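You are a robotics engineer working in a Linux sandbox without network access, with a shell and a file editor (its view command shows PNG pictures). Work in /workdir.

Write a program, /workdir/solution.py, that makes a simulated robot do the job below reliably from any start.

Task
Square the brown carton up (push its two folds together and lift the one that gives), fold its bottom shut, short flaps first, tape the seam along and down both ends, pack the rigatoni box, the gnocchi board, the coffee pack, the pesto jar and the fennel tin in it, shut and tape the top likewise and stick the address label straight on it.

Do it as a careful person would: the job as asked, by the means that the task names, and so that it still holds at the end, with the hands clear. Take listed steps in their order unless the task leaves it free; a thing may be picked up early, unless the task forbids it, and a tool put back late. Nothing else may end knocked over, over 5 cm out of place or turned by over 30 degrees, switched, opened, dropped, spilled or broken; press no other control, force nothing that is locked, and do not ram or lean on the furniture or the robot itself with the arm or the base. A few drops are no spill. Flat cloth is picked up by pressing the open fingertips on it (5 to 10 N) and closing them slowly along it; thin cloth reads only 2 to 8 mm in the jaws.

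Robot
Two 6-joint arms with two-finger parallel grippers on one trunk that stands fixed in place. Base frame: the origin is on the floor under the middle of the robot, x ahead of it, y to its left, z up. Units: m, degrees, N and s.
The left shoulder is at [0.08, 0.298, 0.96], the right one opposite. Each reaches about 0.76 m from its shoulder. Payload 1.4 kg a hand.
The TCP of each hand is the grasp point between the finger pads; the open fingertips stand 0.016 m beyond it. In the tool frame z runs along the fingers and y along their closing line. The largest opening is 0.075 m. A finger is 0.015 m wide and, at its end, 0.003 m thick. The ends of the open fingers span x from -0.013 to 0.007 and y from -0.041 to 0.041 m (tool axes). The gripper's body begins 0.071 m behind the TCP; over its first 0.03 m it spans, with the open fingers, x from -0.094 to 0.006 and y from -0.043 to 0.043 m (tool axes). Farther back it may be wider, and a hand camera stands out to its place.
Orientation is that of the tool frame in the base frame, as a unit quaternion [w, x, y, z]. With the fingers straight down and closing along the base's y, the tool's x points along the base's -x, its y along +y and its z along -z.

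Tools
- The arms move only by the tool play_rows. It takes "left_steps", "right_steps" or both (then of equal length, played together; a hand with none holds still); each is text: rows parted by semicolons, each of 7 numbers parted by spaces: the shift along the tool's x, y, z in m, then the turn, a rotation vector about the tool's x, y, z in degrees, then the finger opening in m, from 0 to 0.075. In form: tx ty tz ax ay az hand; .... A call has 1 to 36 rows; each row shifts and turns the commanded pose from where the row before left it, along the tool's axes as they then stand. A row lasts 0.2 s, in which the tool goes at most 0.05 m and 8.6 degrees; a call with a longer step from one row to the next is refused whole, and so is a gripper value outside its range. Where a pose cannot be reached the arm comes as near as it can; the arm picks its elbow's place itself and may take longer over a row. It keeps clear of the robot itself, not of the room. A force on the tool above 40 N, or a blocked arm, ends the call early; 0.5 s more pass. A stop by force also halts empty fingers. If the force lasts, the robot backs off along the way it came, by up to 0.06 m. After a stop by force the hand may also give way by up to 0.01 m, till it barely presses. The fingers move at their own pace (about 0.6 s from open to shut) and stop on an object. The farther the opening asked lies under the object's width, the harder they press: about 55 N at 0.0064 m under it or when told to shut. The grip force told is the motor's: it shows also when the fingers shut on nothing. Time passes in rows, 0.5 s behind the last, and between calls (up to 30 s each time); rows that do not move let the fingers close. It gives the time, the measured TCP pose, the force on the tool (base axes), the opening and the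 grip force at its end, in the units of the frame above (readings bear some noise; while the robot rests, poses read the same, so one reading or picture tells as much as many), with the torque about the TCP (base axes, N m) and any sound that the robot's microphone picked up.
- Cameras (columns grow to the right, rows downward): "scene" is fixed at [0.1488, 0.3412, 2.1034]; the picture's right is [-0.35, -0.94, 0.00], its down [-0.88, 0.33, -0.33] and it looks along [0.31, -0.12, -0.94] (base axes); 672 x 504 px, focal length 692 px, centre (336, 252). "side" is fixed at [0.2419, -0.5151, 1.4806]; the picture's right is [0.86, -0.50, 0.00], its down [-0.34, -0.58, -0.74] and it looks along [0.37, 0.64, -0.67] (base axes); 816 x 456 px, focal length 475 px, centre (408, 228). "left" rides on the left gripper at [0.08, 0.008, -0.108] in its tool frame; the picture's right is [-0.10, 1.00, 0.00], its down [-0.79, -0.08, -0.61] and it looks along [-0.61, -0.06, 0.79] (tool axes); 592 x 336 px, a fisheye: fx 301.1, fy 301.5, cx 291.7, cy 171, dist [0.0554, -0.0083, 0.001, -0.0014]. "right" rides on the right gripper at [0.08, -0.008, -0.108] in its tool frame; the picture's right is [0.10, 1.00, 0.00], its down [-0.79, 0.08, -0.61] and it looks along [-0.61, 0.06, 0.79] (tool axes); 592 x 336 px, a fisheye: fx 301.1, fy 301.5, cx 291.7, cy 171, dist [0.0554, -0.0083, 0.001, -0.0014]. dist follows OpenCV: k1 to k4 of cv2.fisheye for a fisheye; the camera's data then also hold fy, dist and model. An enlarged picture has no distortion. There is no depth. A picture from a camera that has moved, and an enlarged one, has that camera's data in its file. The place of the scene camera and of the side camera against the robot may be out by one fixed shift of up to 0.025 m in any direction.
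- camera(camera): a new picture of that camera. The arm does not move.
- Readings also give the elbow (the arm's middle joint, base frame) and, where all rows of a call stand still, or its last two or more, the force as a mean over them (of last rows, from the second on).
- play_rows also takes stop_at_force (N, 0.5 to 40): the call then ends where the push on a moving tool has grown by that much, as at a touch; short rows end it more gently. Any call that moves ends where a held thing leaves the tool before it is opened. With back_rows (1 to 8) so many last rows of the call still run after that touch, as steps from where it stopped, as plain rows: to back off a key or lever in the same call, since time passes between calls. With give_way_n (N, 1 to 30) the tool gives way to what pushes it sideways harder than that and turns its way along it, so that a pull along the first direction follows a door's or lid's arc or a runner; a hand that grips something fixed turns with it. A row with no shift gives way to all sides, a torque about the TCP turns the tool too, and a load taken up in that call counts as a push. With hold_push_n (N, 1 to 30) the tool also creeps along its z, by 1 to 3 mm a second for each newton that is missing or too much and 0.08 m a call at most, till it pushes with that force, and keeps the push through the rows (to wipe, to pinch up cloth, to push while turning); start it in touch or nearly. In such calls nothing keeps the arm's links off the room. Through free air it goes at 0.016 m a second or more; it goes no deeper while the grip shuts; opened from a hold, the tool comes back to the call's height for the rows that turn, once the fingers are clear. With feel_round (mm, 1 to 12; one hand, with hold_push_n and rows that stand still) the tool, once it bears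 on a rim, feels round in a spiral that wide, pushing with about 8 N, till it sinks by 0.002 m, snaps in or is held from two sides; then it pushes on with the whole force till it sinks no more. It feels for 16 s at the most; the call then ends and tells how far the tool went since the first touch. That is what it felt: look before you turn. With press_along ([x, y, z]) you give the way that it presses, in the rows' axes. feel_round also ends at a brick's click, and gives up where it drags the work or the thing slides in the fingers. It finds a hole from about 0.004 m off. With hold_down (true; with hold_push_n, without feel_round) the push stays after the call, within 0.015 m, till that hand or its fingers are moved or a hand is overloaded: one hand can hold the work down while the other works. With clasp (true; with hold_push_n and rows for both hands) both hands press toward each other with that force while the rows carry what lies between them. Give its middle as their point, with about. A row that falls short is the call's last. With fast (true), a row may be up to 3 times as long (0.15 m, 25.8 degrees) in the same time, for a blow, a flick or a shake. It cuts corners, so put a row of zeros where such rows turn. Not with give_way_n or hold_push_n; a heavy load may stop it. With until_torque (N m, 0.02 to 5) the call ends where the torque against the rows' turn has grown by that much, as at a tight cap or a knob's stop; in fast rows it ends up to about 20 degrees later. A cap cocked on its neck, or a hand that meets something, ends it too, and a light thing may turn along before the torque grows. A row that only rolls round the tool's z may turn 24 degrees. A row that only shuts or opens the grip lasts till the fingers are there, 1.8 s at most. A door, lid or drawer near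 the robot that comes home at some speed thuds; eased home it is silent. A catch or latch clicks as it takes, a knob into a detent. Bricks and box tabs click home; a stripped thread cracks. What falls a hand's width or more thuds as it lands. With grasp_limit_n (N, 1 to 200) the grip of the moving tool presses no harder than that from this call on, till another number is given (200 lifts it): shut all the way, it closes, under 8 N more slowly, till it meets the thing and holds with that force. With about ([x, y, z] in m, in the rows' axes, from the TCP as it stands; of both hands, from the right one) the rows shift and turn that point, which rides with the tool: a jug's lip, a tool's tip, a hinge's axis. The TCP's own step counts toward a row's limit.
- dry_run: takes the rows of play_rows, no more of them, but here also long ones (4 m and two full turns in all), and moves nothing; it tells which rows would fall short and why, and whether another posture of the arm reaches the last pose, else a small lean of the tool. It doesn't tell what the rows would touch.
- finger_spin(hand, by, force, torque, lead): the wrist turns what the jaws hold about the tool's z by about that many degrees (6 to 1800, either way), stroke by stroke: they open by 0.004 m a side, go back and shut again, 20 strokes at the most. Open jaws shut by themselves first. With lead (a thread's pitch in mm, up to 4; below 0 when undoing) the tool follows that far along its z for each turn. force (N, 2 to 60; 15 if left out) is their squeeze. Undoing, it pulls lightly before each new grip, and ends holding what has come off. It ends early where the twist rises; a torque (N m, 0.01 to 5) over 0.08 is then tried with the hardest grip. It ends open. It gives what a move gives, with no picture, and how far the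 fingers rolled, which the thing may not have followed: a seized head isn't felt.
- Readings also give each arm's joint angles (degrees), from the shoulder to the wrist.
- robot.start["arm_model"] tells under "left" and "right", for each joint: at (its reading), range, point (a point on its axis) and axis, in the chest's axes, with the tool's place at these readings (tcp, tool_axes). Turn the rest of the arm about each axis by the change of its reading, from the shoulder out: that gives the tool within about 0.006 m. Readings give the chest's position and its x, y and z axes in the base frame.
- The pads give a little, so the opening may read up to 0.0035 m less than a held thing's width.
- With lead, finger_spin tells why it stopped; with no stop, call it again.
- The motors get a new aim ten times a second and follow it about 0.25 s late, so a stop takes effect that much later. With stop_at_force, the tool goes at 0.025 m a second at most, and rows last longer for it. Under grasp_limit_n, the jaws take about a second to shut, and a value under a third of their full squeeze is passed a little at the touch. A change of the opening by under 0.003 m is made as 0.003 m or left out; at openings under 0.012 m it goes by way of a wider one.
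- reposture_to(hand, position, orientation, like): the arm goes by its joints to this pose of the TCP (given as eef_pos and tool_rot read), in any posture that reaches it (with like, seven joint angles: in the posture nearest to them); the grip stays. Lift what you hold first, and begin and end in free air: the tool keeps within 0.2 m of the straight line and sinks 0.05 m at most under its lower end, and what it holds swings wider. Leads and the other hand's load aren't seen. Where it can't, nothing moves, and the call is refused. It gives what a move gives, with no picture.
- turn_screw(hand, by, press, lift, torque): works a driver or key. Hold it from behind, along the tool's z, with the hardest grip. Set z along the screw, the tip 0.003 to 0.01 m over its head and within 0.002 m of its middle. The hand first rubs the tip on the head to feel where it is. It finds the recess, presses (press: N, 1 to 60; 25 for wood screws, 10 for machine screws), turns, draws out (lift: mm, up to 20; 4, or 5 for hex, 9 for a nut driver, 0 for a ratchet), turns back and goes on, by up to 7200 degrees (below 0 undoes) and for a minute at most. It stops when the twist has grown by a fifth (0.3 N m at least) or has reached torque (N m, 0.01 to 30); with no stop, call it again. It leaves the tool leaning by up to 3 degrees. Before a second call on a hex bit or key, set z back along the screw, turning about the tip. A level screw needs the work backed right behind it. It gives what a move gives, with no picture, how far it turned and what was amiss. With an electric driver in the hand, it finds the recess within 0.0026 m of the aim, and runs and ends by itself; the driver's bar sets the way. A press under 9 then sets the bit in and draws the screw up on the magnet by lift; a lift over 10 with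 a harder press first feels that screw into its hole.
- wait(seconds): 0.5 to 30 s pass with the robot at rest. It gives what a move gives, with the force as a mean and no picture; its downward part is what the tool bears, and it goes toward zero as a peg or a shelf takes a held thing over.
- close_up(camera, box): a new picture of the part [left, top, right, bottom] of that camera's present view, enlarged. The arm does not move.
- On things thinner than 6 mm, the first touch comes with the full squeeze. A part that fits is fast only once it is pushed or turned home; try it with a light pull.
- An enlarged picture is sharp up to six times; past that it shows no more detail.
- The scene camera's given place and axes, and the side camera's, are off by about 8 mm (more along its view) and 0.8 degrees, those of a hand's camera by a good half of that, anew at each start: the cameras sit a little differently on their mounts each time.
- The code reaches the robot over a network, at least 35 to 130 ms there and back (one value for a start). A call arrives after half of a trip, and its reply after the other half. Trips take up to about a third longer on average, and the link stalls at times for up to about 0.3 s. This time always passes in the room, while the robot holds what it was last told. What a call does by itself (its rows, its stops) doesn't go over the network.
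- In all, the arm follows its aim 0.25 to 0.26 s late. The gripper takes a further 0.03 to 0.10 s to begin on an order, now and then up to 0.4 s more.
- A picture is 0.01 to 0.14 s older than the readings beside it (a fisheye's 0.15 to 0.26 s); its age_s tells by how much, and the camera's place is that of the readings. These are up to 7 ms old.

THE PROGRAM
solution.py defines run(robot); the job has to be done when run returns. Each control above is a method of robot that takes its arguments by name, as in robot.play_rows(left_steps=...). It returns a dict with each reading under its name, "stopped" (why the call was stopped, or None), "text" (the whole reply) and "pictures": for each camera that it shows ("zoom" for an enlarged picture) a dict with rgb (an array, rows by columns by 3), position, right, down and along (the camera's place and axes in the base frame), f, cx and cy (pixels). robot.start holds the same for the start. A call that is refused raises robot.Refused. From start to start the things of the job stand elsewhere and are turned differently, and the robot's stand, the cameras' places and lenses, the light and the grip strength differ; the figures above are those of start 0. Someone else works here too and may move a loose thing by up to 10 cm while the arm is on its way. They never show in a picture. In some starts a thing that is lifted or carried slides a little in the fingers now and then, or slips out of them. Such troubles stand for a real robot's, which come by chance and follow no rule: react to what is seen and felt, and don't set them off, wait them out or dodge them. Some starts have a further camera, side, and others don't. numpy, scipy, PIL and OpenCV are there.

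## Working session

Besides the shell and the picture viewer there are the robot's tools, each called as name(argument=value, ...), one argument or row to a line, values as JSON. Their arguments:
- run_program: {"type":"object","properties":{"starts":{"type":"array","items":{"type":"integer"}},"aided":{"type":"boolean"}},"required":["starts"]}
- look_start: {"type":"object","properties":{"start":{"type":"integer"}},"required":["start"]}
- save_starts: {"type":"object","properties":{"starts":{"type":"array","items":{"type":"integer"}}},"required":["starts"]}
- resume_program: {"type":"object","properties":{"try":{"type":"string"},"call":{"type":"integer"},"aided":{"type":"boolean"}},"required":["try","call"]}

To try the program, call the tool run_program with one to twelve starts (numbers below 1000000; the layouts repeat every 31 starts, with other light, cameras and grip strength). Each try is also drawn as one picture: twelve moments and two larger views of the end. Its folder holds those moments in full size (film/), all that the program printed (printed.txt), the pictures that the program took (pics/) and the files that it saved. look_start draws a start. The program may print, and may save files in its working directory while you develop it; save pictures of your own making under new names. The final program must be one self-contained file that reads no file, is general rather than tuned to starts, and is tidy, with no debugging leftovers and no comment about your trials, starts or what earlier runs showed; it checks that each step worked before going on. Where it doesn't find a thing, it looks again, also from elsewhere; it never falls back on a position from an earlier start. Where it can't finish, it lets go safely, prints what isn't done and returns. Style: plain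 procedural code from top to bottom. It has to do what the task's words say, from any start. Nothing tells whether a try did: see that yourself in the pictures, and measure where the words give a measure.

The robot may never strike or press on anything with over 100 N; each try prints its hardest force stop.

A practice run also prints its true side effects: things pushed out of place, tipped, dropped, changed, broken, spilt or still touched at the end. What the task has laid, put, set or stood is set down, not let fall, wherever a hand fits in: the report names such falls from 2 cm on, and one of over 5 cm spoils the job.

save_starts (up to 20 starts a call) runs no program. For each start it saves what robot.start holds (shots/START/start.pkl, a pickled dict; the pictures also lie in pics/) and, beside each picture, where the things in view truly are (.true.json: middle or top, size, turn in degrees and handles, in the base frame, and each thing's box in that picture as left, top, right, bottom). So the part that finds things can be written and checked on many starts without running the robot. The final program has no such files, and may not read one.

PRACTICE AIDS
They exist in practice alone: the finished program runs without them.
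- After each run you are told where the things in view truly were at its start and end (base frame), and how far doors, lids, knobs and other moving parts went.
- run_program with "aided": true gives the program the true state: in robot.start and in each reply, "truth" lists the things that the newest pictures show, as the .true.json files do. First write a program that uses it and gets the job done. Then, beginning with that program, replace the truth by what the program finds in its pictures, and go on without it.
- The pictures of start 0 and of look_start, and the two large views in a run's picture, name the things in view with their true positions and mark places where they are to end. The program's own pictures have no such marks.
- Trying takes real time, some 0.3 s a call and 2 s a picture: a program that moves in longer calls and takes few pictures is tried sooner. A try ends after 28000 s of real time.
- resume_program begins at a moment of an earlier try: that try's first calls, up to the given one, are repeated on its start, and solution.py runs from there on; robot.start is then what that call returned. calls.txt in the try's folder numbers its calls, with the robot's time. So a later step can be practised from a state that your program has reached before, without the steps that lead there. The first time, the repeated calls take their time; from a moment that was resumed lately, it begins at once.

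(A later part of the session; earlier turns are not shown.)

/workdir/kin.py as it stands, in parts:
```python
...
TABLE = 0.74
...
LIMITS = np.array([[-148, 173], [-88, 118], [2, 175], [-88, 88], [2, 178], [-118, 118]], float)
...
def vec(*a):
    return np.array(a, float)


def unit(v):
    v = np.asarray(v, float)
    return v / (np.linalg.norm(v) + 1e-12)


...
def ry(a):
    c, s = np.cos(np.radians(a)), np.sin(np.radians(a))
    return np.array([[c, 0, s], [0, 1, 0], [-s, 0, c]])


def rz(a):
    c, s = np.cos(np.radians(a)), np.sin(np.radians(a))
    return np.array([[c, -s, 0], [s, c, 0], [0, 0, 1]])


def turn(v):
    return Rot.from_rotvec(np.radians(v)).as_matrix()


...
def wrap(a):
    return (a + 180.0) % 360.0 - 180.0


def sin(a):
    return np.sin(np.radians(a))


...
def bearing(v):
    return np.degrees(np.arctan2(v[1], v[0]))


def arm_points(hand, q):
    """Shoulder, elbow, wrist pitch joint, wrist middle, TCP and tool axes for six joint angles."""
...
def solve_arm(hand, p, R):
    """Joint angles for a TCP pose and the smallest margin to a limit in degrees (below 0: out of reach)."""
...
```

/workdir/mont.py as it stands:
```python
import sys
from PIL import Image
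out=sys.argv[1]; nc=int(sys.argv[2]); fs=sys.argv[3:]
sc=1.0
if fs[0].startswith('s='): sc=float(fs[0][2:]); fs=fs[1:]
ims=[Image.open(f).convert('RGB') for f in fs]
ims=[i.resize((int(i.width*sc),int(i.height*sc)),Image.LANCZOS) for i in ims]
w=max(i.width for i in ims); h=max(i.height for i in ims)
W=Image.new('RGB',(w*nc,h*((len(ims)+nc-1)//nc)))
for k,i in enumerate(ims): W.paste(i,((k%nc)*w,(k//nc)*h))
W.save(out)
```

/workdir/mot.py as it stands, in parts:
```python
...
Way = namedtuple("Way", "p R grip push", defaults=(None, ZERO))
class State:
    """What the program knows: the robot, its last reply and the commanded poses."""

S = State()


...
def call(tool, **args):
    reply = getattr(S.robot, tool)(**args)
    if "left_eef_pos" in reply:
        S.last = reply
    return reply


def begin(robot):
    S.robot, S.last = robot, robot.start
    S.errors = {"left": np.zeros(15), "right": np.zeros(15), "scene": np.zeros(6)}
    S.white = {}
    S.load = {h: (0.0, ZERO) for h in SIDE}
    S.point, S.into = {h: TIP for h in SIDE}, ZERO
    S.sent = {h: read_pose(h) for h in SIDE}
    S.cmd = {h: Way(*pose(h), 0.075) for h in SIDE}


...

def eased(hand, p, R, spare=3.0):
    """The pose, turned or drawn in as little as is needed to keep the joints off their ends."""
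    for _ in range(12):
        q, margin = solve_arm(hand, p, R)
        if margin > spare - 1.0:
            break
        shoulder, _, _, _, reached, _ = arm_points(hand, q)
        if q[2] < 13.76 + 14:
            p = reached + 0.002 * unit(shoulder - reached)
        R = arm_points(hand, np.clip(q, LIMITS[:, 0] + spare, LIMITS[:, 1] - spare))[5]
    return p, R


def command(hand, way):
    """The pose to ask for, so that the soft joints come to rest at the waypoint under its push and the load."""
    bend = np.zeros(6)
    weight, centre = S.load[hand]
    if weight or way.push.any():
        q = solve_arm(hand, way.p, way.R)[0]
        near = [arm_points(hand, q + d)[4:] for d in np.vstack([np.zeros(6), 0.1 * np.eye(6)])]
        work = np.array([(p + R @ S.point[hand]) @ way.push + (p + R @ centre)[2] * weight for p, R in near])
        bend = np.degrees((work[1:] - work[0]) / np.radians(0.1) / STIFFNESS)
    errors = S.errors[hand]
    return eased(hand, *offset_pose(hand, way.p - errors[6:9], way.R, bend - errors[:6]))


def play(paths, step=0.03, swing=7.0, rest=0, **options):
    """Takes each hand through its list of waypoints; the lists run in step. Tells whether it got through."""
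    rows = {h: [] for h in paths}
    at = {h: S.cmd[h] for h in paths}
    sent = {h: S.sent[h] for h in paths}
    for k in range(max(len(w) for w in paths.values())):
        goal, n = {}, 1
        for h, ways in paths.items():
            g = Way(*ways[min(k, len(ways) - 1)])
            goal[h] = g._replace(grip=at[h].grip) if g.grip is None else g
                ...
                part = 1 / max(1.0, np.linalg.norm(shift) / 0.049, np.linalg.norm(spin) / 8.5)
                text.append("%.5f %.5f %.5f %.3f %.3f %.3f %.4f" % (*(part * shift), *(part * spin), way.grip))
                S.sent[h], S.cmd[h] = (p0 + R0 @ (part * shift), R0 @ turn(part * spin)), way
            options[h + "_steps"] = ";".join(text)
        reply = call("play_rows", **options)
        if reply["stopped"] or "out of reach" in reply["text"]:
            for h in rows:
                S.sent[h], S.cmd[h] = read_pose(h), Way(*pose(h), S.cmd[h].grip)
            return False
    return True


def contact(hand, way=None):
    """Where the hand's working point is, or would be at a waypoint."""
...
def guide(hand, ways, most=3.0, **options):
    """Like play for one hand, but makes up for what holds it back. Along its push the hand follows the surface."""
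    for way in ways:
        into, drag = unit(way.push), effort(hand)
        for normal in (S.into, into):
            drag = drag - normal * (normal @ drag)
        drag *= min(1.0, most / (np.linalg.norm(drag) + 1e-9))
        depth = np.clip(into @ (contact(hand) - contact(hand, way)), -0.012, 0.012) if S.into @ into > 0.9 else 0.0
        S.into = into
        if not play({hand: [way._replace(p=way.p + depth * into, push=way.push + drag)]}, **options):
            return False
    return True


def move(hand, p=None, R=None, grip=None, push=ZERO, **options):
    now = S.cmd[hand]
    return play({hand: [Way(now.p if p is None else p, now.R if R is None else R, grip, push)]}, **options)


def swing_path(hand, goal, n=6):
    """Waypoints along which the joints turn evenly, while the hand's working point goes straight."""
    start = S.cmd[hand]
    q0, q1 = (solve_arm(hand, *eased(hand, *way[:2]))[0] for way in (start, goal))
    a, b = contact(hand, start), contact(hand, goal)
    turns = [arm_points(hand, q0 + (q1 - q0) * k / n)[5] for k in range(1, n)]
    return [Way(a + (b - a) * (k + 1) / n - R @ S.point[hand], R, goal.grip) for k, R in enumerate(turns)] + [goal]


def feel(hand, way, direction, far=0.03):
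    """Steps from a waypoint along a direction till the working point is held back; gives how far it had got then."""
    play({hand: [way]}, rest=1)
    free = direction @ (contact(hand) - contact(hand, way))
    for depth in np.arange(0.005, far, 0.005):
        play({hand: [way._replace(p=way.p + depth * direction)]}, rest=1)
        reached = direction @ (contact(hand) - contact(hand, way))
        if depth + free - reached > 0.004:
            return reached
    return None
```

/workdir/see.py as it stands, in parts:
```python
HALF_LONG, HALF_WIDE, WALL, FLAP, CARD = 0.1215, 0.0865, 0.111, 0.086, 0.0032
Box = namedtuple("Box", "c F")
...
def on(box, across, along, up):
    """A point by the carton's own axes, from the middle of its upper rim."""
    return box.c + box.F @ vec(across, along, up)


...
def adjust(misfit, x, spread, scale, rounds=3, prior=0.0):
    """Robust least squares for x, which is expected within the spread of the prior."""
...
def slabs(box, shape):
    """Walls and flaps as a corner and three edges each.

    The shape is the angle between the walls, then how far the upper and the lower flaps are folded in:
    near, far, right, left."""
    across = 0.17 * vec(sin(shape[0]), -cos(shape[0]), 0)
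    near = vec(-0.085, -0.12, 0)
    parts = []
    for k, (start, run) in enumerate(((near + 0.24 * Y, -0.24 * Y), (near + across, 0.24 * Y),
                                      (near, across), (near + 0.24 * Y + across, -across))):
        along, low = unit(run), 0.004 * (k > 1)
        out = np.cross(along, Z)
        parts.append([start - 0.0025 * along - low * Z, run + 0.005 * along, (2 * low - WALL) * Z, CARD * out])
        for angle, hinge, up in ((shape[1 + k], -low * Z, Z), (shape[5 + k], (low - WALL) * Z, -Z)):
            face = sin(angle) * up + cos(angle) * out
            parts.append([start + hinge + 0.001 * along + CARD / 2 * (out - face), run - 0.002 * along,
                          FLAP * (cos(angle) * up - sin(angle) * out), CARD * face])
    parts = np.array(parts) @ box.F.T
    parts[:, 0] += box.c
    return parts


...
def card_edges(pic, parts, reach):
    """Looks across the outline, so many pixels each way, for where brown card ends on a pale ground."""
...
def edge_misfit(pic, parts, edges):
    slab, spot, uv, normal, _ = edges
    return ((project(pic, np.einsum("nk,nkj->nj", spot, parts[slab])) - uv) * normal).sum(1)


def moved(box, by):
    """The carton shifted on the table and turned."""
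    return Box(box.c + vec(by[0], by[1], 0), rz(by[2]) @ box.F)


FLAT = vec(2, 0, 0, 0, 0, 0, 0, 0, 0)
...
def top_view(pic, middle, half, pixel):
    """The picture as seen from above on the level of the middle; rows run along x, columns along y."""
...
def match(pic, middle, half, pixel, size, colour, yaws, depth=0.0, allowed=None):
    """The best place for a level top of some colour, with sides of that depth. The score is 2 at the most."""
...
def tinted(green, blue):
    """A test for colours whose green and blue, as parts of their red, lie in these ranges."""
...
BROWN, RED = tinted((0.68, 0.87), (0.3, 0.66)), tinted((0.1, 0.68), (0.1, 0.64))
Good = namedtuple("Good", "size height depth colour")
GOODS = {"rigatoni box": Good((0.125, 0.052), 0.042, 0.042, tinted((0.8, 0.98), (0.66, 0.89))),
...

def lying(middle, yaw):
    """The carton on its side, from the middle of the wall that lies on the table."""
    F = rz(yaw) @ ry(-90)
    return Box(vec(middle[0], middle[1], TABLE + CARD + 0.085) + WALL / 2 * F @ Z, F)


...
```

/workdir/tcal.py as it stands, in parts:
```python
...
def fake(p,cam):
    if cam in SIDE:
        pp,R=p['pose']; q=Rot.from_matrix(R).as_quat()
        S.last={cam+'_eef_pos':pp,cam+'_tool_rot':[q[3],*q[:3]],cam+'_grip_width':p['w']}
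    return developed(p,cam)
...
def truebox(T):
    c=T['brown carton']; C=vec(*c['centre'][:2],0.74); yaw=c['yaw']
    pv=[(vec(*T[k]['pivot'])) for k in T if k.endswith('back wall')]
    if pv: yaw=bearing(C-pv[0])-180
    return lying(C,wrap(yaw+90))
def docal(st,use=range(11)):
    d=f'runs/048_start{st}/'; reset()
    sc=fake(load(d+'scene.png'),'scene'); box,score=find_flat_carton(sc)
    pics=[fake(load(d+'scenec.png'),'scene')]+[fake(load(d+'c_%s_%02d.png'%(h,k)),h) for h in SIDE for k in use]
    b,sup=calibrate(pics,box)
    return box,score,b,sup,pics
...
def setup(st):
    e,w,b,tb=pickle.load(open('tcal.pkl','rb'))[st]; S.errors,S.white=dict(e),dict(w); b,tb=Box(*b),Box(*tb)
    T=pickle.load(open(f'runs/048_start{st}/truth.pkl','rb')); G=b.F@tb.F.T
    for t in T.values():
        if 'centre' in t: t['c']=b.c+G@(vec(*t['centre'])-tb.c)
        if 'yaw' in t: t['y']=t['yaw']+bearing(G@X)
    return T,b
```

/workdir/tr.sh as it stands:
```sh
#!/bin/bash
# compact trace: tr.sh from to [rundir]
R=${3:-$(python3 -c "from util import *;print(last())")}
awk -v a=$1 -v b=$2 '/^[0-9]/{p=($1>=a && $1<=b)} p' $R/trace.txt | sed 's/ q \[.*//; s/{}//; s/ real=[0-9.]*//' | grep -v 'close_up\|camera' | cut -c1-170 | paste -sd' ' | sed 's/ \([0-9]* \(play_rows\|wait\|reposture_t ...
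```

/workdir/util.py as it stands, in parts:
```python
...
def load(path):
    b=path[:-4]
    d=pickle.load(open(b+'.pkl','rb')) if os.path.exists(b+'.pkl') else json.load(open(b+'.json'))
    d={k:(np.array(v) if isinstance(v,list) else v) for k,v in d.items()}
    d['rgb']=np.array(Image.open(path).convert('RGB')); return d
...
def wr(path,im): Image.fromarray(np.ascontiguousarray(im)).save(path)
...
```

View /workdir/v/m.png

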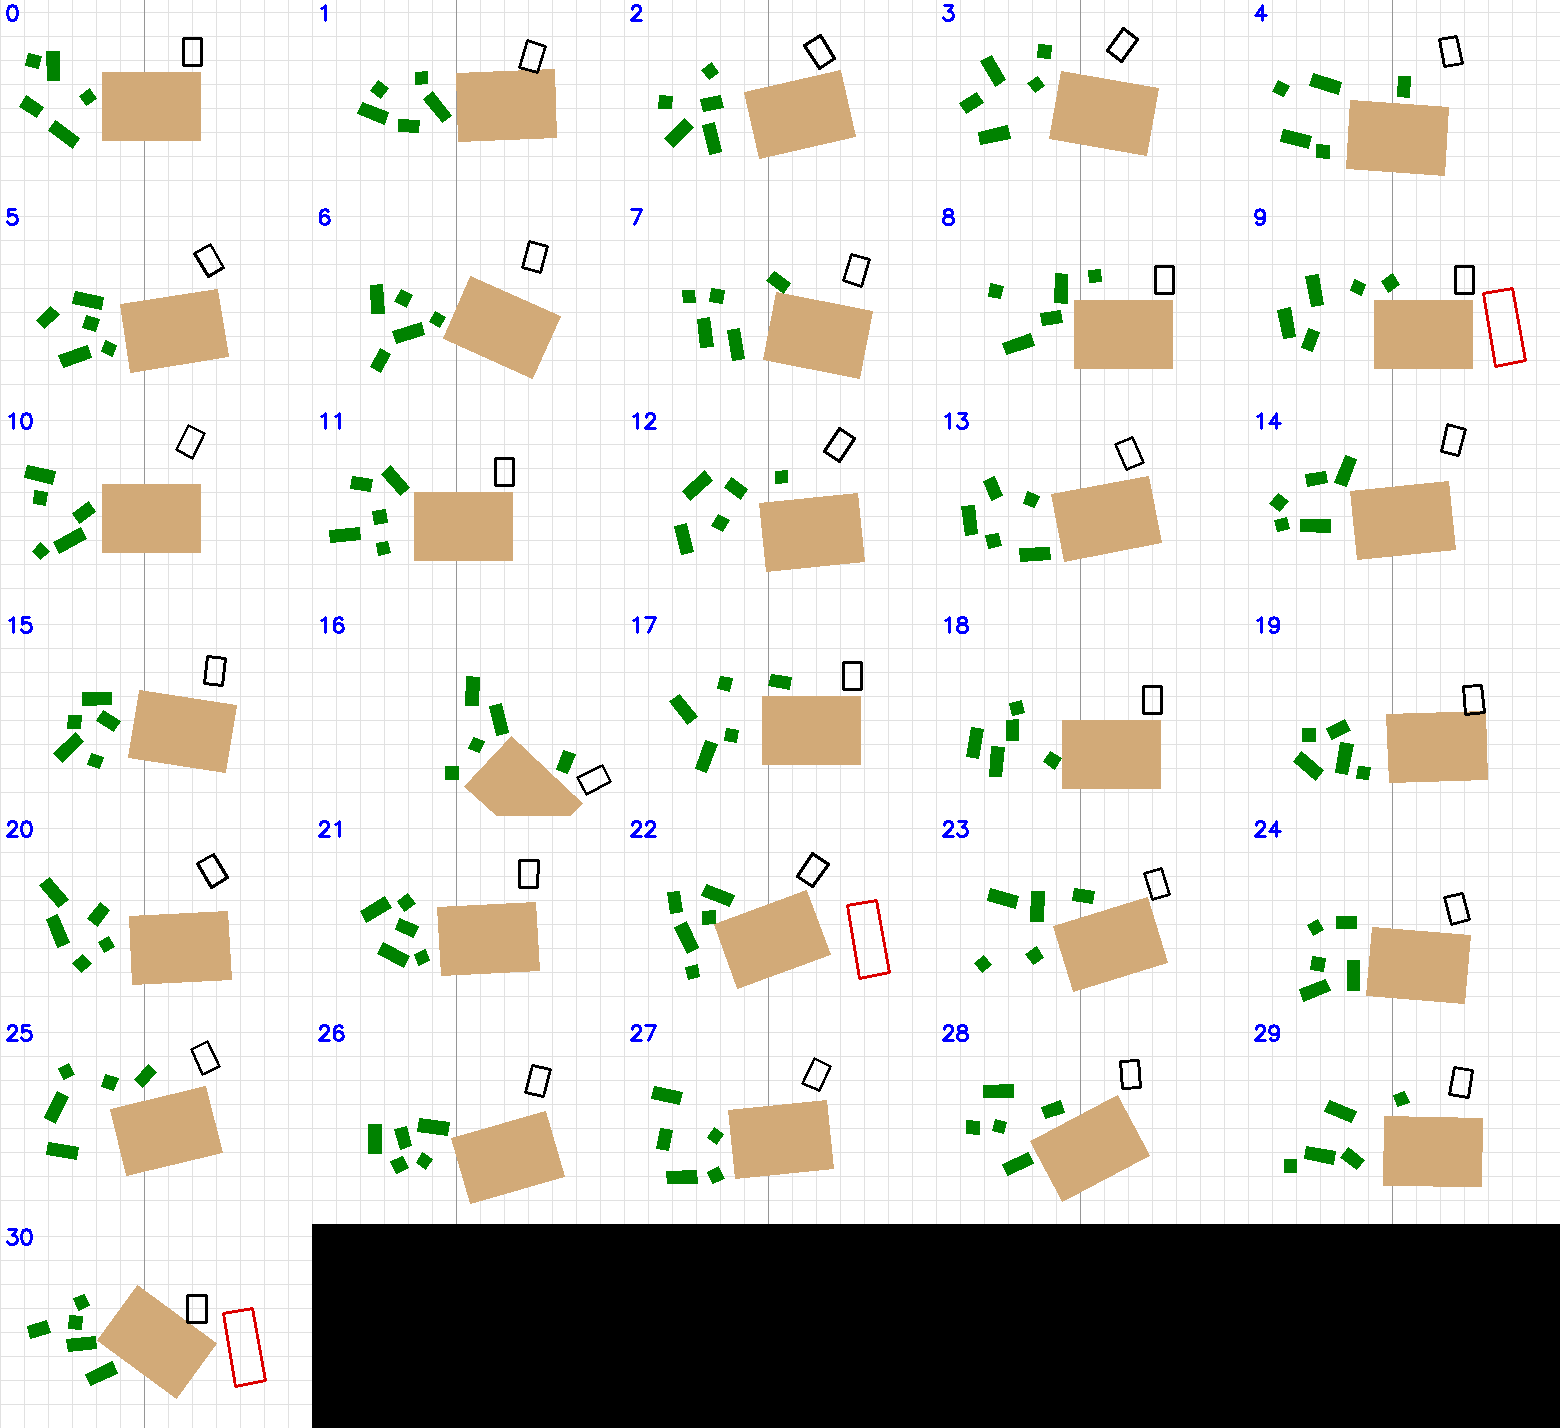

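```bash
cd /workdir && export OMP_NUM_THREADS=1 OPENBLAS_NUM_THREADS=1; cp job.py job_old.py; python3 - <<'E'
s=open('mot.py').read()
s=s.replace('''S = State()
''','''class Stopped(Exception):
    """A move did not get through."""


class Unfinished(Exception):
    """A step of the job cannot be done."""


S = State()
''')
s=s.replace('''    S.white = {}
''','''    S.white, S.adrift = {}, set()
''')
a=s.index('def eased('); b=s.index('def command(')
s=s[:a]+'''def eased(hand, p, R, spare=3.0):
    """The pose, turned about the working point or drawn in as little as keeps the joints off their ends."""
    point = p + R @ S.point[hand]
    for _ in range(40):
        q = solve_arm(hand, point - R @ S.point[hand], R)[0]
        allowed = np.clip(q, LIMITS[:, 0] + spare, LIMITS[:, 1] - spare)
        shoulder, _, pitch, _, _, R = arm_points(hand, allowed)
        if q[2] < 28:
            axis = np.cross(pitch - point, shoulder - point)
            if np.linalg.norm(axis) > 0.04:
                R = turn(unit(axis)) @ R
            else:
                point = point + 0.002 * unit(shoulder - point)
        elif np.abs(q - allowed).max() < 1:
            break
    return point - R @ S.point[hand], R


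'''+s[b:]
s=s.replace("the lists run in step. Tells whether it got through.","the lists run in step.")
s=s.replace('''            return False
    return True


def contact''','''            S.adrift |= set(rows)
            raise Stopped(reply["stopped"] or "out of reach")


def contact''')
s=s.replace('''        if not play({hand: [way._replace(p=way.p + depth * into, push=way.push + drag)]}, **options):
            return False
    return True
''','''        play({hand: [way._replace(p=way.p + depth * into, push=way.push + drag)]}, **options)
''')
a=s.index('def move('); b=s.index('def swing_path(')
s=s[:a]+'''def raised(way, by, grip=None):
    return Way(way.p + by * Z, way.R, grip)


def drawn_back(way, by):
    return Way(way.p - by * way.R @ Z, way.R, way.grip)


def joint_path(hand, *postures):
    """Waypoints along which the joints turn evenly from one posture to the next."""
    postures = [solve_arm(hand, *S.cmd[hand][:2])[0], *postures]
    return [Way(*arm_points(hand, a + t * (b - a))[4:], 0.075)
            for a, b in zip(postures, postures[1:]) for t in np.linspace(0.25, 1, 4)]


'''+s[b:]
s=s.replace('''def feel(''','''def travel(goals, rest=0):
    """Takes the hands through free air. One that was stopped on an earlier move is given its place afresh."""
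    play({h: swing_path(h, way) for h, way in goals.items()}, step=0.035, rest=rest)
    for hand in S.adrift & set(goals):
        x, y, z, w = Rot.from_matrix(S.sent[hand][1]).as_quat().tolist()
        call("reposture_to", hand=hand, position=S.sent[hand][0].tolist(), orientation=[w, x, y, z])
        S.adrift.remove(hand)


def feel(''')
open('mot.py','w').write(s)

s=open('see.py').read()
s=s.replace('''    near = vec(-0.085, -0.12, 0)
''','''    near = -across / 2 - 0.12 * Y
''')
a=s.index('def lying(')
s=s[:a]+'''def lying(middle, yaw, angle=90):
    """The carton on its side with its upper end toward the robot, for some angle between its walls."""
    F = rz(yaw) @ ry(-90)
    return Box(vec(middle[0], middle[1], TABLE + CARD + 0.085 * sin(angle)) + WALL / 2 * F @ Z, F)


def middle_of(box):
    return on(box, 0, 0, -WALL / 2)


def find_flat_carton(pic):
    found = match(pic, vec(0.4, -0.1, TABLE + 0.007), (0.25, 0.3), 0.006, (0.28, 0.412), BROWN, range(-60, 61, 3))
    return lying(found.p, found.yaw, FLAT[0]) if found.score > 1.1 else None


def fit_carton(pics, box, shape, loose):
    """Fits the carton's place, and its shape within the loose degrees, to its outline in the pictures.

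    The share of the outline that is seen where it should be tells how good the fit is."""
    def misfit(x):
        parts = slabs(moved(box, x), shape + x[3:])
        return np.concatenate([edge_misfit(pic, parts, found) / scale for pic, found, scale in zip(pics, edges, pixels)])

    pixels = [0.001 * pic["f"] / np.linalg.norm(middle_of(box) - pic["position"]) for pic in pics]
    x, spread = np.zeros(12), np.r_[0.02, 0.02, 8.0, loose] / 5 + 1e-6
    for millimetres in (45, 35, 25, 16, 10, 7, 5):
        edges = [card_edges(pic, slabs(moved(box, x), shape + x[3:]), max(3.0, millimetres * scale)) for pic, scale in zip(pics, pixels)]
        x = adjust(misfit, x, spread, max(1.5, millimetres / 5), 2)
    return moved(box, x), shape + x[3:], (np.abs(misfit(x)) < 3).sum() / (1 + sum(found[4] for found in edges))


def near_table_edge(pic):
    """How far ahead the pale table top begins."""
    rgb, seen, P = top_view(pic, vec(0.35, -0.05, TABLE), (0.3, 0.5), 0.005)
    plain = (tinted((0.92, 1.08), (0.88, 1.12))(rgb) > 0.5) & (rgb[..., 2] > 0.6 * np.percentile(rgb[seen][:, 2], 85))
    share = (plain & seen).sum(1) / (seen.sum(1) + 1)
    return P[np.cumsum(share - 0.2).argmin(), 0, 0]


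def find_hub(pic, near, half):
    """The red disc in the middle of the tape gun's roll."""
    rough = match(pic, vec(near[0], near[1], TABLE + 0.052), half, 0.003, (0.074,), RED, None)
    return match(pic, rough.p, 0.006, 0.001, (0.074,), RED, None)


def find_handle(pic, hub):
    """The tape gun's red handle; its yaw points toward the roll."""
    rough = match(pic, hub, 0.15, 0.003, (0.132, 0.024), RED, range(0, 180, 6), 0.035,
                  lambda P: np.abs(np.linalg.norm(P - hub, axis=-1) - 0.13) < 0.015)
    found = match(pic, rough.p, 0.012, 0.001, (0.132, 0.024), RED, rough.yaw + np.arange(-6, 7), 0.035)
    return found._replace(yaw=wrap(found.yaw + 180 * ((hub - found.p) @ rz(found.yaw) @ X < 0)))


def find_label(pic, near, half, level):
    """The white label; its yaw is that of its length, away from the right shoulder."""
    rough = match(pic, vec(near[0], near[1], level), half, 0.003, LABEL, pale, range(0, 180, 6))
    found = match(pic, rough.p, 0.008, 0.0008, LABEL, pale, rough.yaw + np.arange(-6, 7))
    outward = bearing(found.p - vec(0.06, -0.3, 0))
    return found._replace(yaw=outward + wrap(2 * (found.yaw - outward)) / 2)
'''
s=s.replace('Good = namedtuple','LABEL = (0.114, 0.076)\nGood = namedtuple')
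open('see.py','w').write(s)
E
sed -i 's/    return lying(C,wrap(yaw+90))/    return lying(C-0.085*rz(yaw+90)@Y,wrap(yaw+90),2)/; s/box,score=find_flat_carton(sc)/box,score=find_flat_carton(sc),0/' tcal.py; python3 tcal.py | grep score | cut -c1-120
cat > t.py <<'E'
from tcal import *
ims=[]
for st in (9,0,3,5,7,10,14,19,24,28):
    T,b=setup(st); d=f'runs/048_start{st}/'; w=fake(load(d+'scene.png'),'scene')
    e=near_table_edge(w); hub=find_hub(w,vec(0.45,-0.5),(0.3,0.2)); hd=find_handle(w,hub.p); L=find_label(w,vec(0.62,-0.3),(0.25,0.22),0.815)
    print(st,'edge %.3f'%e,hub.p,'%.2f'%hub.score,hd.p-hub.p,hd.yaw,'%.2f'%hd.score,'label',((L.p-T['address label']['c'])*1000).round(0),round(L.yaw-T['address label']['y']-90),'%.2f'%L.score)
    rgb,seen,P=top_view(w,vec(0.55,-0.05,0.74),(0.45,0.7),0.004); rgb[int((e-0.1)/0.004)]=(0,255,0); rgb[::25,::25]=(255,0,0); ims.append(np.clip(rgb[::-1,::-1],0,255).astype(np.uint8))
ims+=[ims[0]*0]*2; wr('v/m.png',np.vstack([np.hstack(ims[4*i:4*i+4]) for i in range(3)]))
E
python3 t.py
```

```text
9 score 0.00 [-11.  -3.   0.] 0.0 -> [-7.  1.  0.] -0.1 {'left': 0.97, 'right': 0.96, 'scene': 0.89} t 3.7
0 score 0.00 [ -9. -31.   0.] 0.0 -> [-5. -5.  0.] -0.3 {'left': 0.93, 'right': 0.94, 'scene': 0.97} t 3.8
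3 score 0.00 [  2. -17.   0.] 0.6 -> [-10.  -2.   0.] -0.1 {'left': 0.79, 'right': 0.8, 'scene': 0.86} t 3.6
5 score 0.00 [-13.   9.   0.] 0.3 -> [-12.  -0.   0.] 0.0 {'left': 0.89, 'right': 0.96, 'scene': 0.78} t 3.6
7 score 0.00 [12.  7.  0.] -0.9 -> [-14.  -2.   0.] -0.4 {'left': 0.87, 'right': 0.83, 'scene': 0.88} t 3.6
10 score 0.00 [ 9. -3.  0.] 0.0 -> [-5. -5.  0.] -0.3 {'left': 0.93, 'right': 0.94, 'scene': 0.84} t 3.5
14 score 0.00 [-17. -18.   0.] 0.4 -> [-7. -6.  0.] -0.4 {'left': 0.69, 'right': 0.75, 'scene': 0.69} t 3.5
19 score 0.00 [  9. -14.   0.] 0.8 -> [-7. -6.  0.] -0.4 {'left': 0.92, 'right': 0.89, 'scene': 0.91} t 3.4
24 score 0.00 [-7.  4.  0.] -0.7 -> [ 0. -4.  0.] -0.3 {'left': 0.94, 'right': 0.9, 'scene': 0.76} t 3.5
28 score 0.00 [-12.   4.   0.] -0.5 -> [-9. -0.  0.] -0.2 {'left': 0.86, 'right': 0.9, 'scene': 0.89} t 3.5
9 edge 0.220 [ 0.466 -0.452  0.792] 1.42 [-0.1172 -0.0412  0.    ] 10.0 1.57 label [ 3. -1.  0.] 0 1.63
0 edge 0.320 [ 0.566 -0.358  0.792] 1.35 [-0.1192 -0.0422  0.    ] 10.0 1.53 label [ 2. -1.  0.] 0 1.66
3 edge 0.315 [ 0.565 -0.408  0.792] 1.41 [-0.1202 -0.0382  0.    ] 10.0 1.58 label [1. 1. 0.] 0 1.77
5 edge 0.165 [ 0.407 -0.454  0.792] 1.67 [-0.1142 -0.0402  0.    ] 11.0 1.27 label [ 1. -3.  0.] 0 1.61
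7 edge 0.210 [ 0.46  -0.507  0.792] 1.39 [-0.1242 -0.0372  0.    ] 9.0 1.44 label [ 2. -0.  0.] 0 1.63
10 edge 0.270 [ 0.516 -0.372  0.792] 0.30 [-0.0162  0.1208  0.    ] 1.0 0.34 label [ 3. -3.  0.] 0 1.58
14 edge 0.365 [ 0.616 -0.413  0.792] 1.42 [-0.1232 -0.0402  0.    ] 11.0 1.30 label [ 1. -2.  0.] 0 1.70
19 edge 0.180 [ 0.382 -0.497  0.792] 0.72 [0.0898 0.0938 0.    ] -179.0 0.36 label [ 2. -1.  0.] 0 1.65
24 edge 0.160 [ 0.373 -0.406  0.792] 1.55 [-0.0792  0.1078  0.    ] -5.0 0.40 label [ 2. -2.  0.] 0 1.70
28 edge 0.215 [ 0.467 -0.406  0.792] 1.43 [-0.1242 -0.0402  0.    ] 11.0 0.81 label [2. 0. 0.] 0 1.68
```

View /workdir/v/m.png

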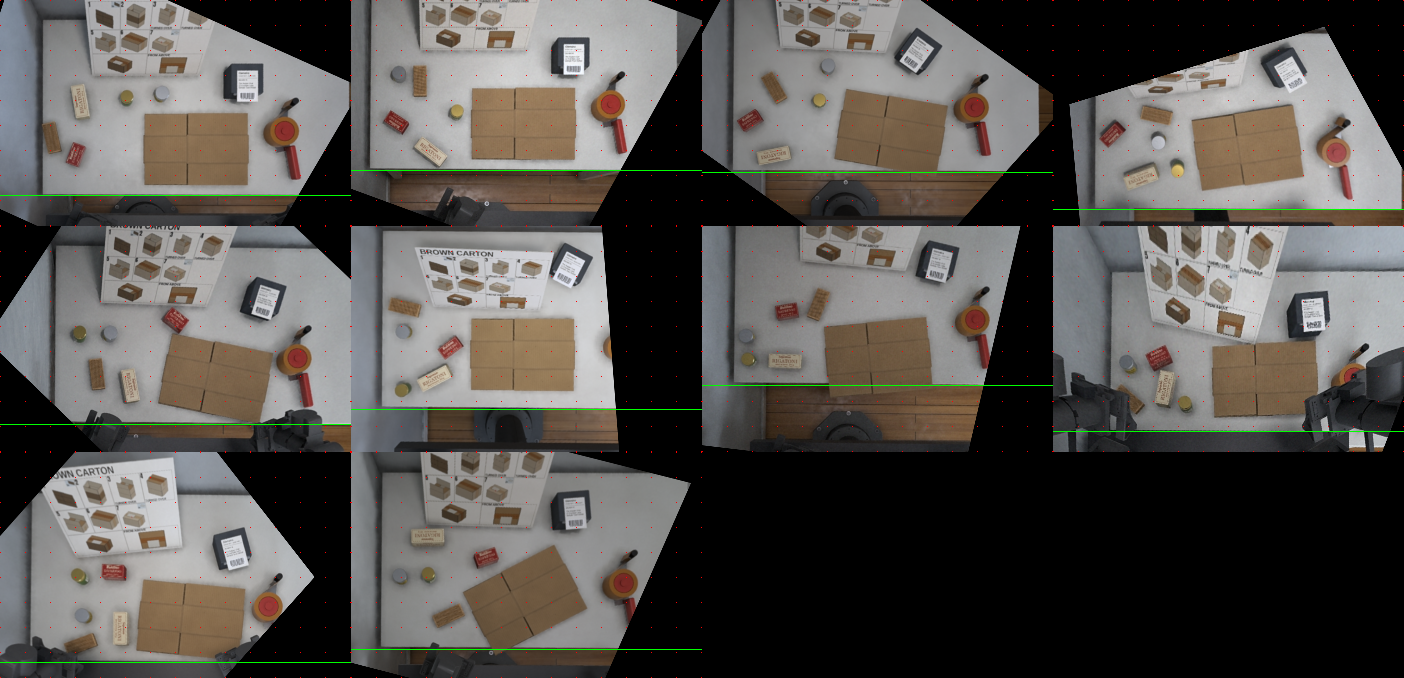

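```bash
cd /workdir && grep -h '!!' runs/04[3-8]_*/trace.txt | cut -c1-200 | sed 's/[0-9.]\+/N/g' | sort | uniq -c | sort -rn | head; ./tr.sh 100 122 runs/047_start9 | cut -c1-200; grep -v MARK runs/047_start9/log.txt | tail -22 | cut -c1-200; python3 mont.py v/m.png 4 s=0.48 runs/047_start9/p*_{over,down,c0,c52,c62,c72,c82,up}.png
```

```text
     29     !! None ['head pan, tilt: [N, N]']
     16     !! None ['heard: rip']
      6     !! None ["right hand out of reach, approached as far as the arm can: row N (row N: the arm would meet the robot's body; short by N m and N degrees)"]
      6     !! None ["right hand out of reach, approached as far as the arm can: row N (row N: the arm would meet the robot's body; short by N m and N degrees)", 'head pan, tilt: [N, N]']
      5     !! None ['the left forearm leant on something, up to N N']
      2     !! None ['heard: snap']
      1     !! None ['right hand out of reach, approached as far as the arm can: row N (row N: joint N at its end (N is at the shoulder); short by N m and N degrees)']
100 t=205.7 r cmd [0.316 -0.031 0.917] err [-1 -0 2] rot [1 -0 -1] ff [7 -4 -2] F [-6 7 -2] w 0.0218  ['heard: rip']
101 t=207.0 r cmd [0.316 -0.031 0.897] err [-1 0 1] rot [1 -0 -1] ff [7 -4 -2] F [-5 4 -1] w 0.0218  ['heard: rip']
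102 t=208.2 r cmd [0.315 -0.03 0.877] err [-1 0 1] rot [1 -0 -1] ff [7 -4 -2] F [-3 4 -1] w 0.0218
104 t=210.3 r cmd [0.31 -0.025 0.871] err [-1 0 2] rot [-0 -0 0] F [0 -0 -1] w 0.0218
106 t=212.5 r cmd [0.308 -0.024 0.869] err [0 -1 1] rot [-0 -0 0] F [-0 1 -6] w 0.0218
108 t=214.4 r cmd [0.305 -0.021 0.867] err [-4 14 4] rot [2 0 1] F [-5 1 -5] w 0.0218
110 t=216.6 r cmd [0.303 -0.02 0.865] err [-5 30 14] rot [5 -0 2] F [-3 6 2] w 0.0218
112 t=218.7 r cmd [0.301 -0.018 0.863] err [-4 40 28] rot [7 -1 3] F [-2 6 5] w 0.0218
114 t=220.5 r cmd [0.292 -0.01 0.847] err [5 46 37] rot [8 -3 3] F [-3 2 6] w 0.0218
116 t=223.5 l cmd [0.468 0.069 1.05 ] err [-2 -2 -1] rot [0 0 -0] F [0 -0 1] w 0.0000  ['heard: snap']
117 t=225.3 r cmd [0.284 -0.003 0.997] err [-3 2 0] rot [0 0 0] F [0 -4 -10] w 0.0218
121 t=233.9 r cmd [0.486 -0.313 1.005] err [1 -0 1] rot [-0 -0 0] F [-7 5 -10] w 0.0218
122 t=240.4 r cmd [0.587 -0.468 0.809] err [-0 5 2] rot [-0 -0 1] F [-1 -1 -1] w 0.0218
gun {'centre': [0.439, -0.471, 1.009], 'yaw': 25.0, 'tilt': 0} w 0.0218 F [-2.   3.  -5.7] M [-0.28, 0.21, -0.03] FL [ 0.2 -0.6  0. ] ['red tape gun']
box [ 0.421  -0.1205  0.937 ] 49.5 b
EASED right call 70 [ 0.5774 -0.51    1.0497] [-36.  61.  14.  78.  47.  35.] 0deg 30mm
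EASED right call 70 [ 0.6124 -0.4183  1.1097] [-25.  55.  14.  73.  44.  16.] 0deg 40mm
drop 0.021228511579225895
p04_wall bbf=90.3 bw=91.3 fbf=90.3 lbf=90.0 ltf=0.0 lw=88.7 rbf=90.0 rw=88.9 {'centre': [0.362, -0.186, 0.881], 'yaw': -41.0, 'tilt': 90}
edge 0.007994970986633654
p05_half bbf=90.3 bw=91.3 fbf=90.3 lbf=90.0 ltf=0.0 lw=88.7 rbf=90.0 rw=88.9 {'centre': [0.362, -0.186, 0.881], 'yaw': -41.0, 'tilt': 90}
p06_top bbf=90.3 btf=0.5 bw=91.3 fbf=90.3 lbf=90.0 ltf=0.0 lw=88.7 rbf=90.0 rw=88.7 {'centre': [0.363, -0.186, 0.881], 'yaw': -41.0, 'tilt': 90}
p07_over bbf=90.3 btf=0.5 bw=91.3 fbf=90.3 lbf=90.0 ltf=0.0 lw=88.7 rbf=90.0 rw=88.7 {'centre': [0.363, -0.186, 0.881], 'yaw': -41.0, 'tilt': 90}
far wall -0.003676801411633651
p08_down bbf=90.3 btf=0.5 bw=91.3 fbf=90.2 lbf=90.0 ltf=0.0 lw=88.8 rbf=90.0 rw=88.7 {'centre': [0.363, -0.186, 0.881], 'yaw': -41.0, 'tilt': 90}
e 0.13236954633703069
p09_c0 bbf=90.3 btf=0.5 bw=91.3 fbf=90.2 lbf=90.0 ltf=0.0 lw=88.7 rbf=90.0 rw=88.7 {'centre': [0.363, -0.186, 0.881], 'yaw': -41.0, 'tilt': 90}
p10_c52 bbf=90.3 btf=0.5 bw=91.3 fbf=90.2 lbf=90.0 ltf=0.0 lw=88.7 rbf=90.0 rw=88.7 {'centre': [0.363, -0.186, 0.881], 'yaw': -41.0, 'tilt': 90}
p11_c62 bbf=90.3 btf=0.5 bw=91.3 fbf=90.2 lbf=90.0 ltf=0.0 lw=88.8 rbf=90.0 rw=88.7 {'centre': [0.363, -0.186, 0.881], 'yaw': -41.0, 'tilt': 90}
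p12_c72 bbf=90.3 btf=0.5 bw=91.2 fbf=90.2 lbf=90.0 ltf=0.0 lw=88.8 rbf=90.0 rw=88.8 {'centre': [0.365, -0.184, 0.881], 'yaw': -41.0, 'tilt': 90}
p13_c82 bbf=90.3 btf=0.5 bw=91.2 fbf=90.2 lbf=90.0 ltf=0.0 lw=88.8 rbf=90.0 rw=88.8 {'centre': [0.365, -0.185, 0.881], 'yaw': -41.0, 'tilt': 90}
p14_c82 bbf=90.3 btf=0.5 bw=91.2 fbf=90.2 lbf=90.0 ltf=0.0 lw=88.8 rbf=90.0 rw=88.8 {'centre': [0.365, -0.185, 0.881], 'yaw': -41.0, 'tilt': 90}
p15_up bbf=90.3 btf=1.2 bw=91.2 fbf=90.2 lbf=90.0 ltf=-0.0 lw=88.8 rbf=90.0 rw=88.8 {'centre': [0.394, -0.221, 0.881], 'yaw': -38.0, 'tilt': 90}
gun {'centre': [0.444, -0.463, 0.769], 'yaw': 21.0, 'tilt': 0} w 0.0699 F [ 0.4  0.6 -2.8] M [-0.06, 0.0, -0.04] FL [-0.4 -1.   0. ] ['red tape gun']
p16_back bbf=90.3 btf=1.2 bw=91.2 fbf=90.2 ftf=-0.8 lbf=90.0 ltf=-0.0 lw=88.8 rbf=90.0 rtf=0.0 rw=88.8 {'centre': [0.394, -0.221, 0.881], 'yaw': -38.0, 'tilt': 90}
```

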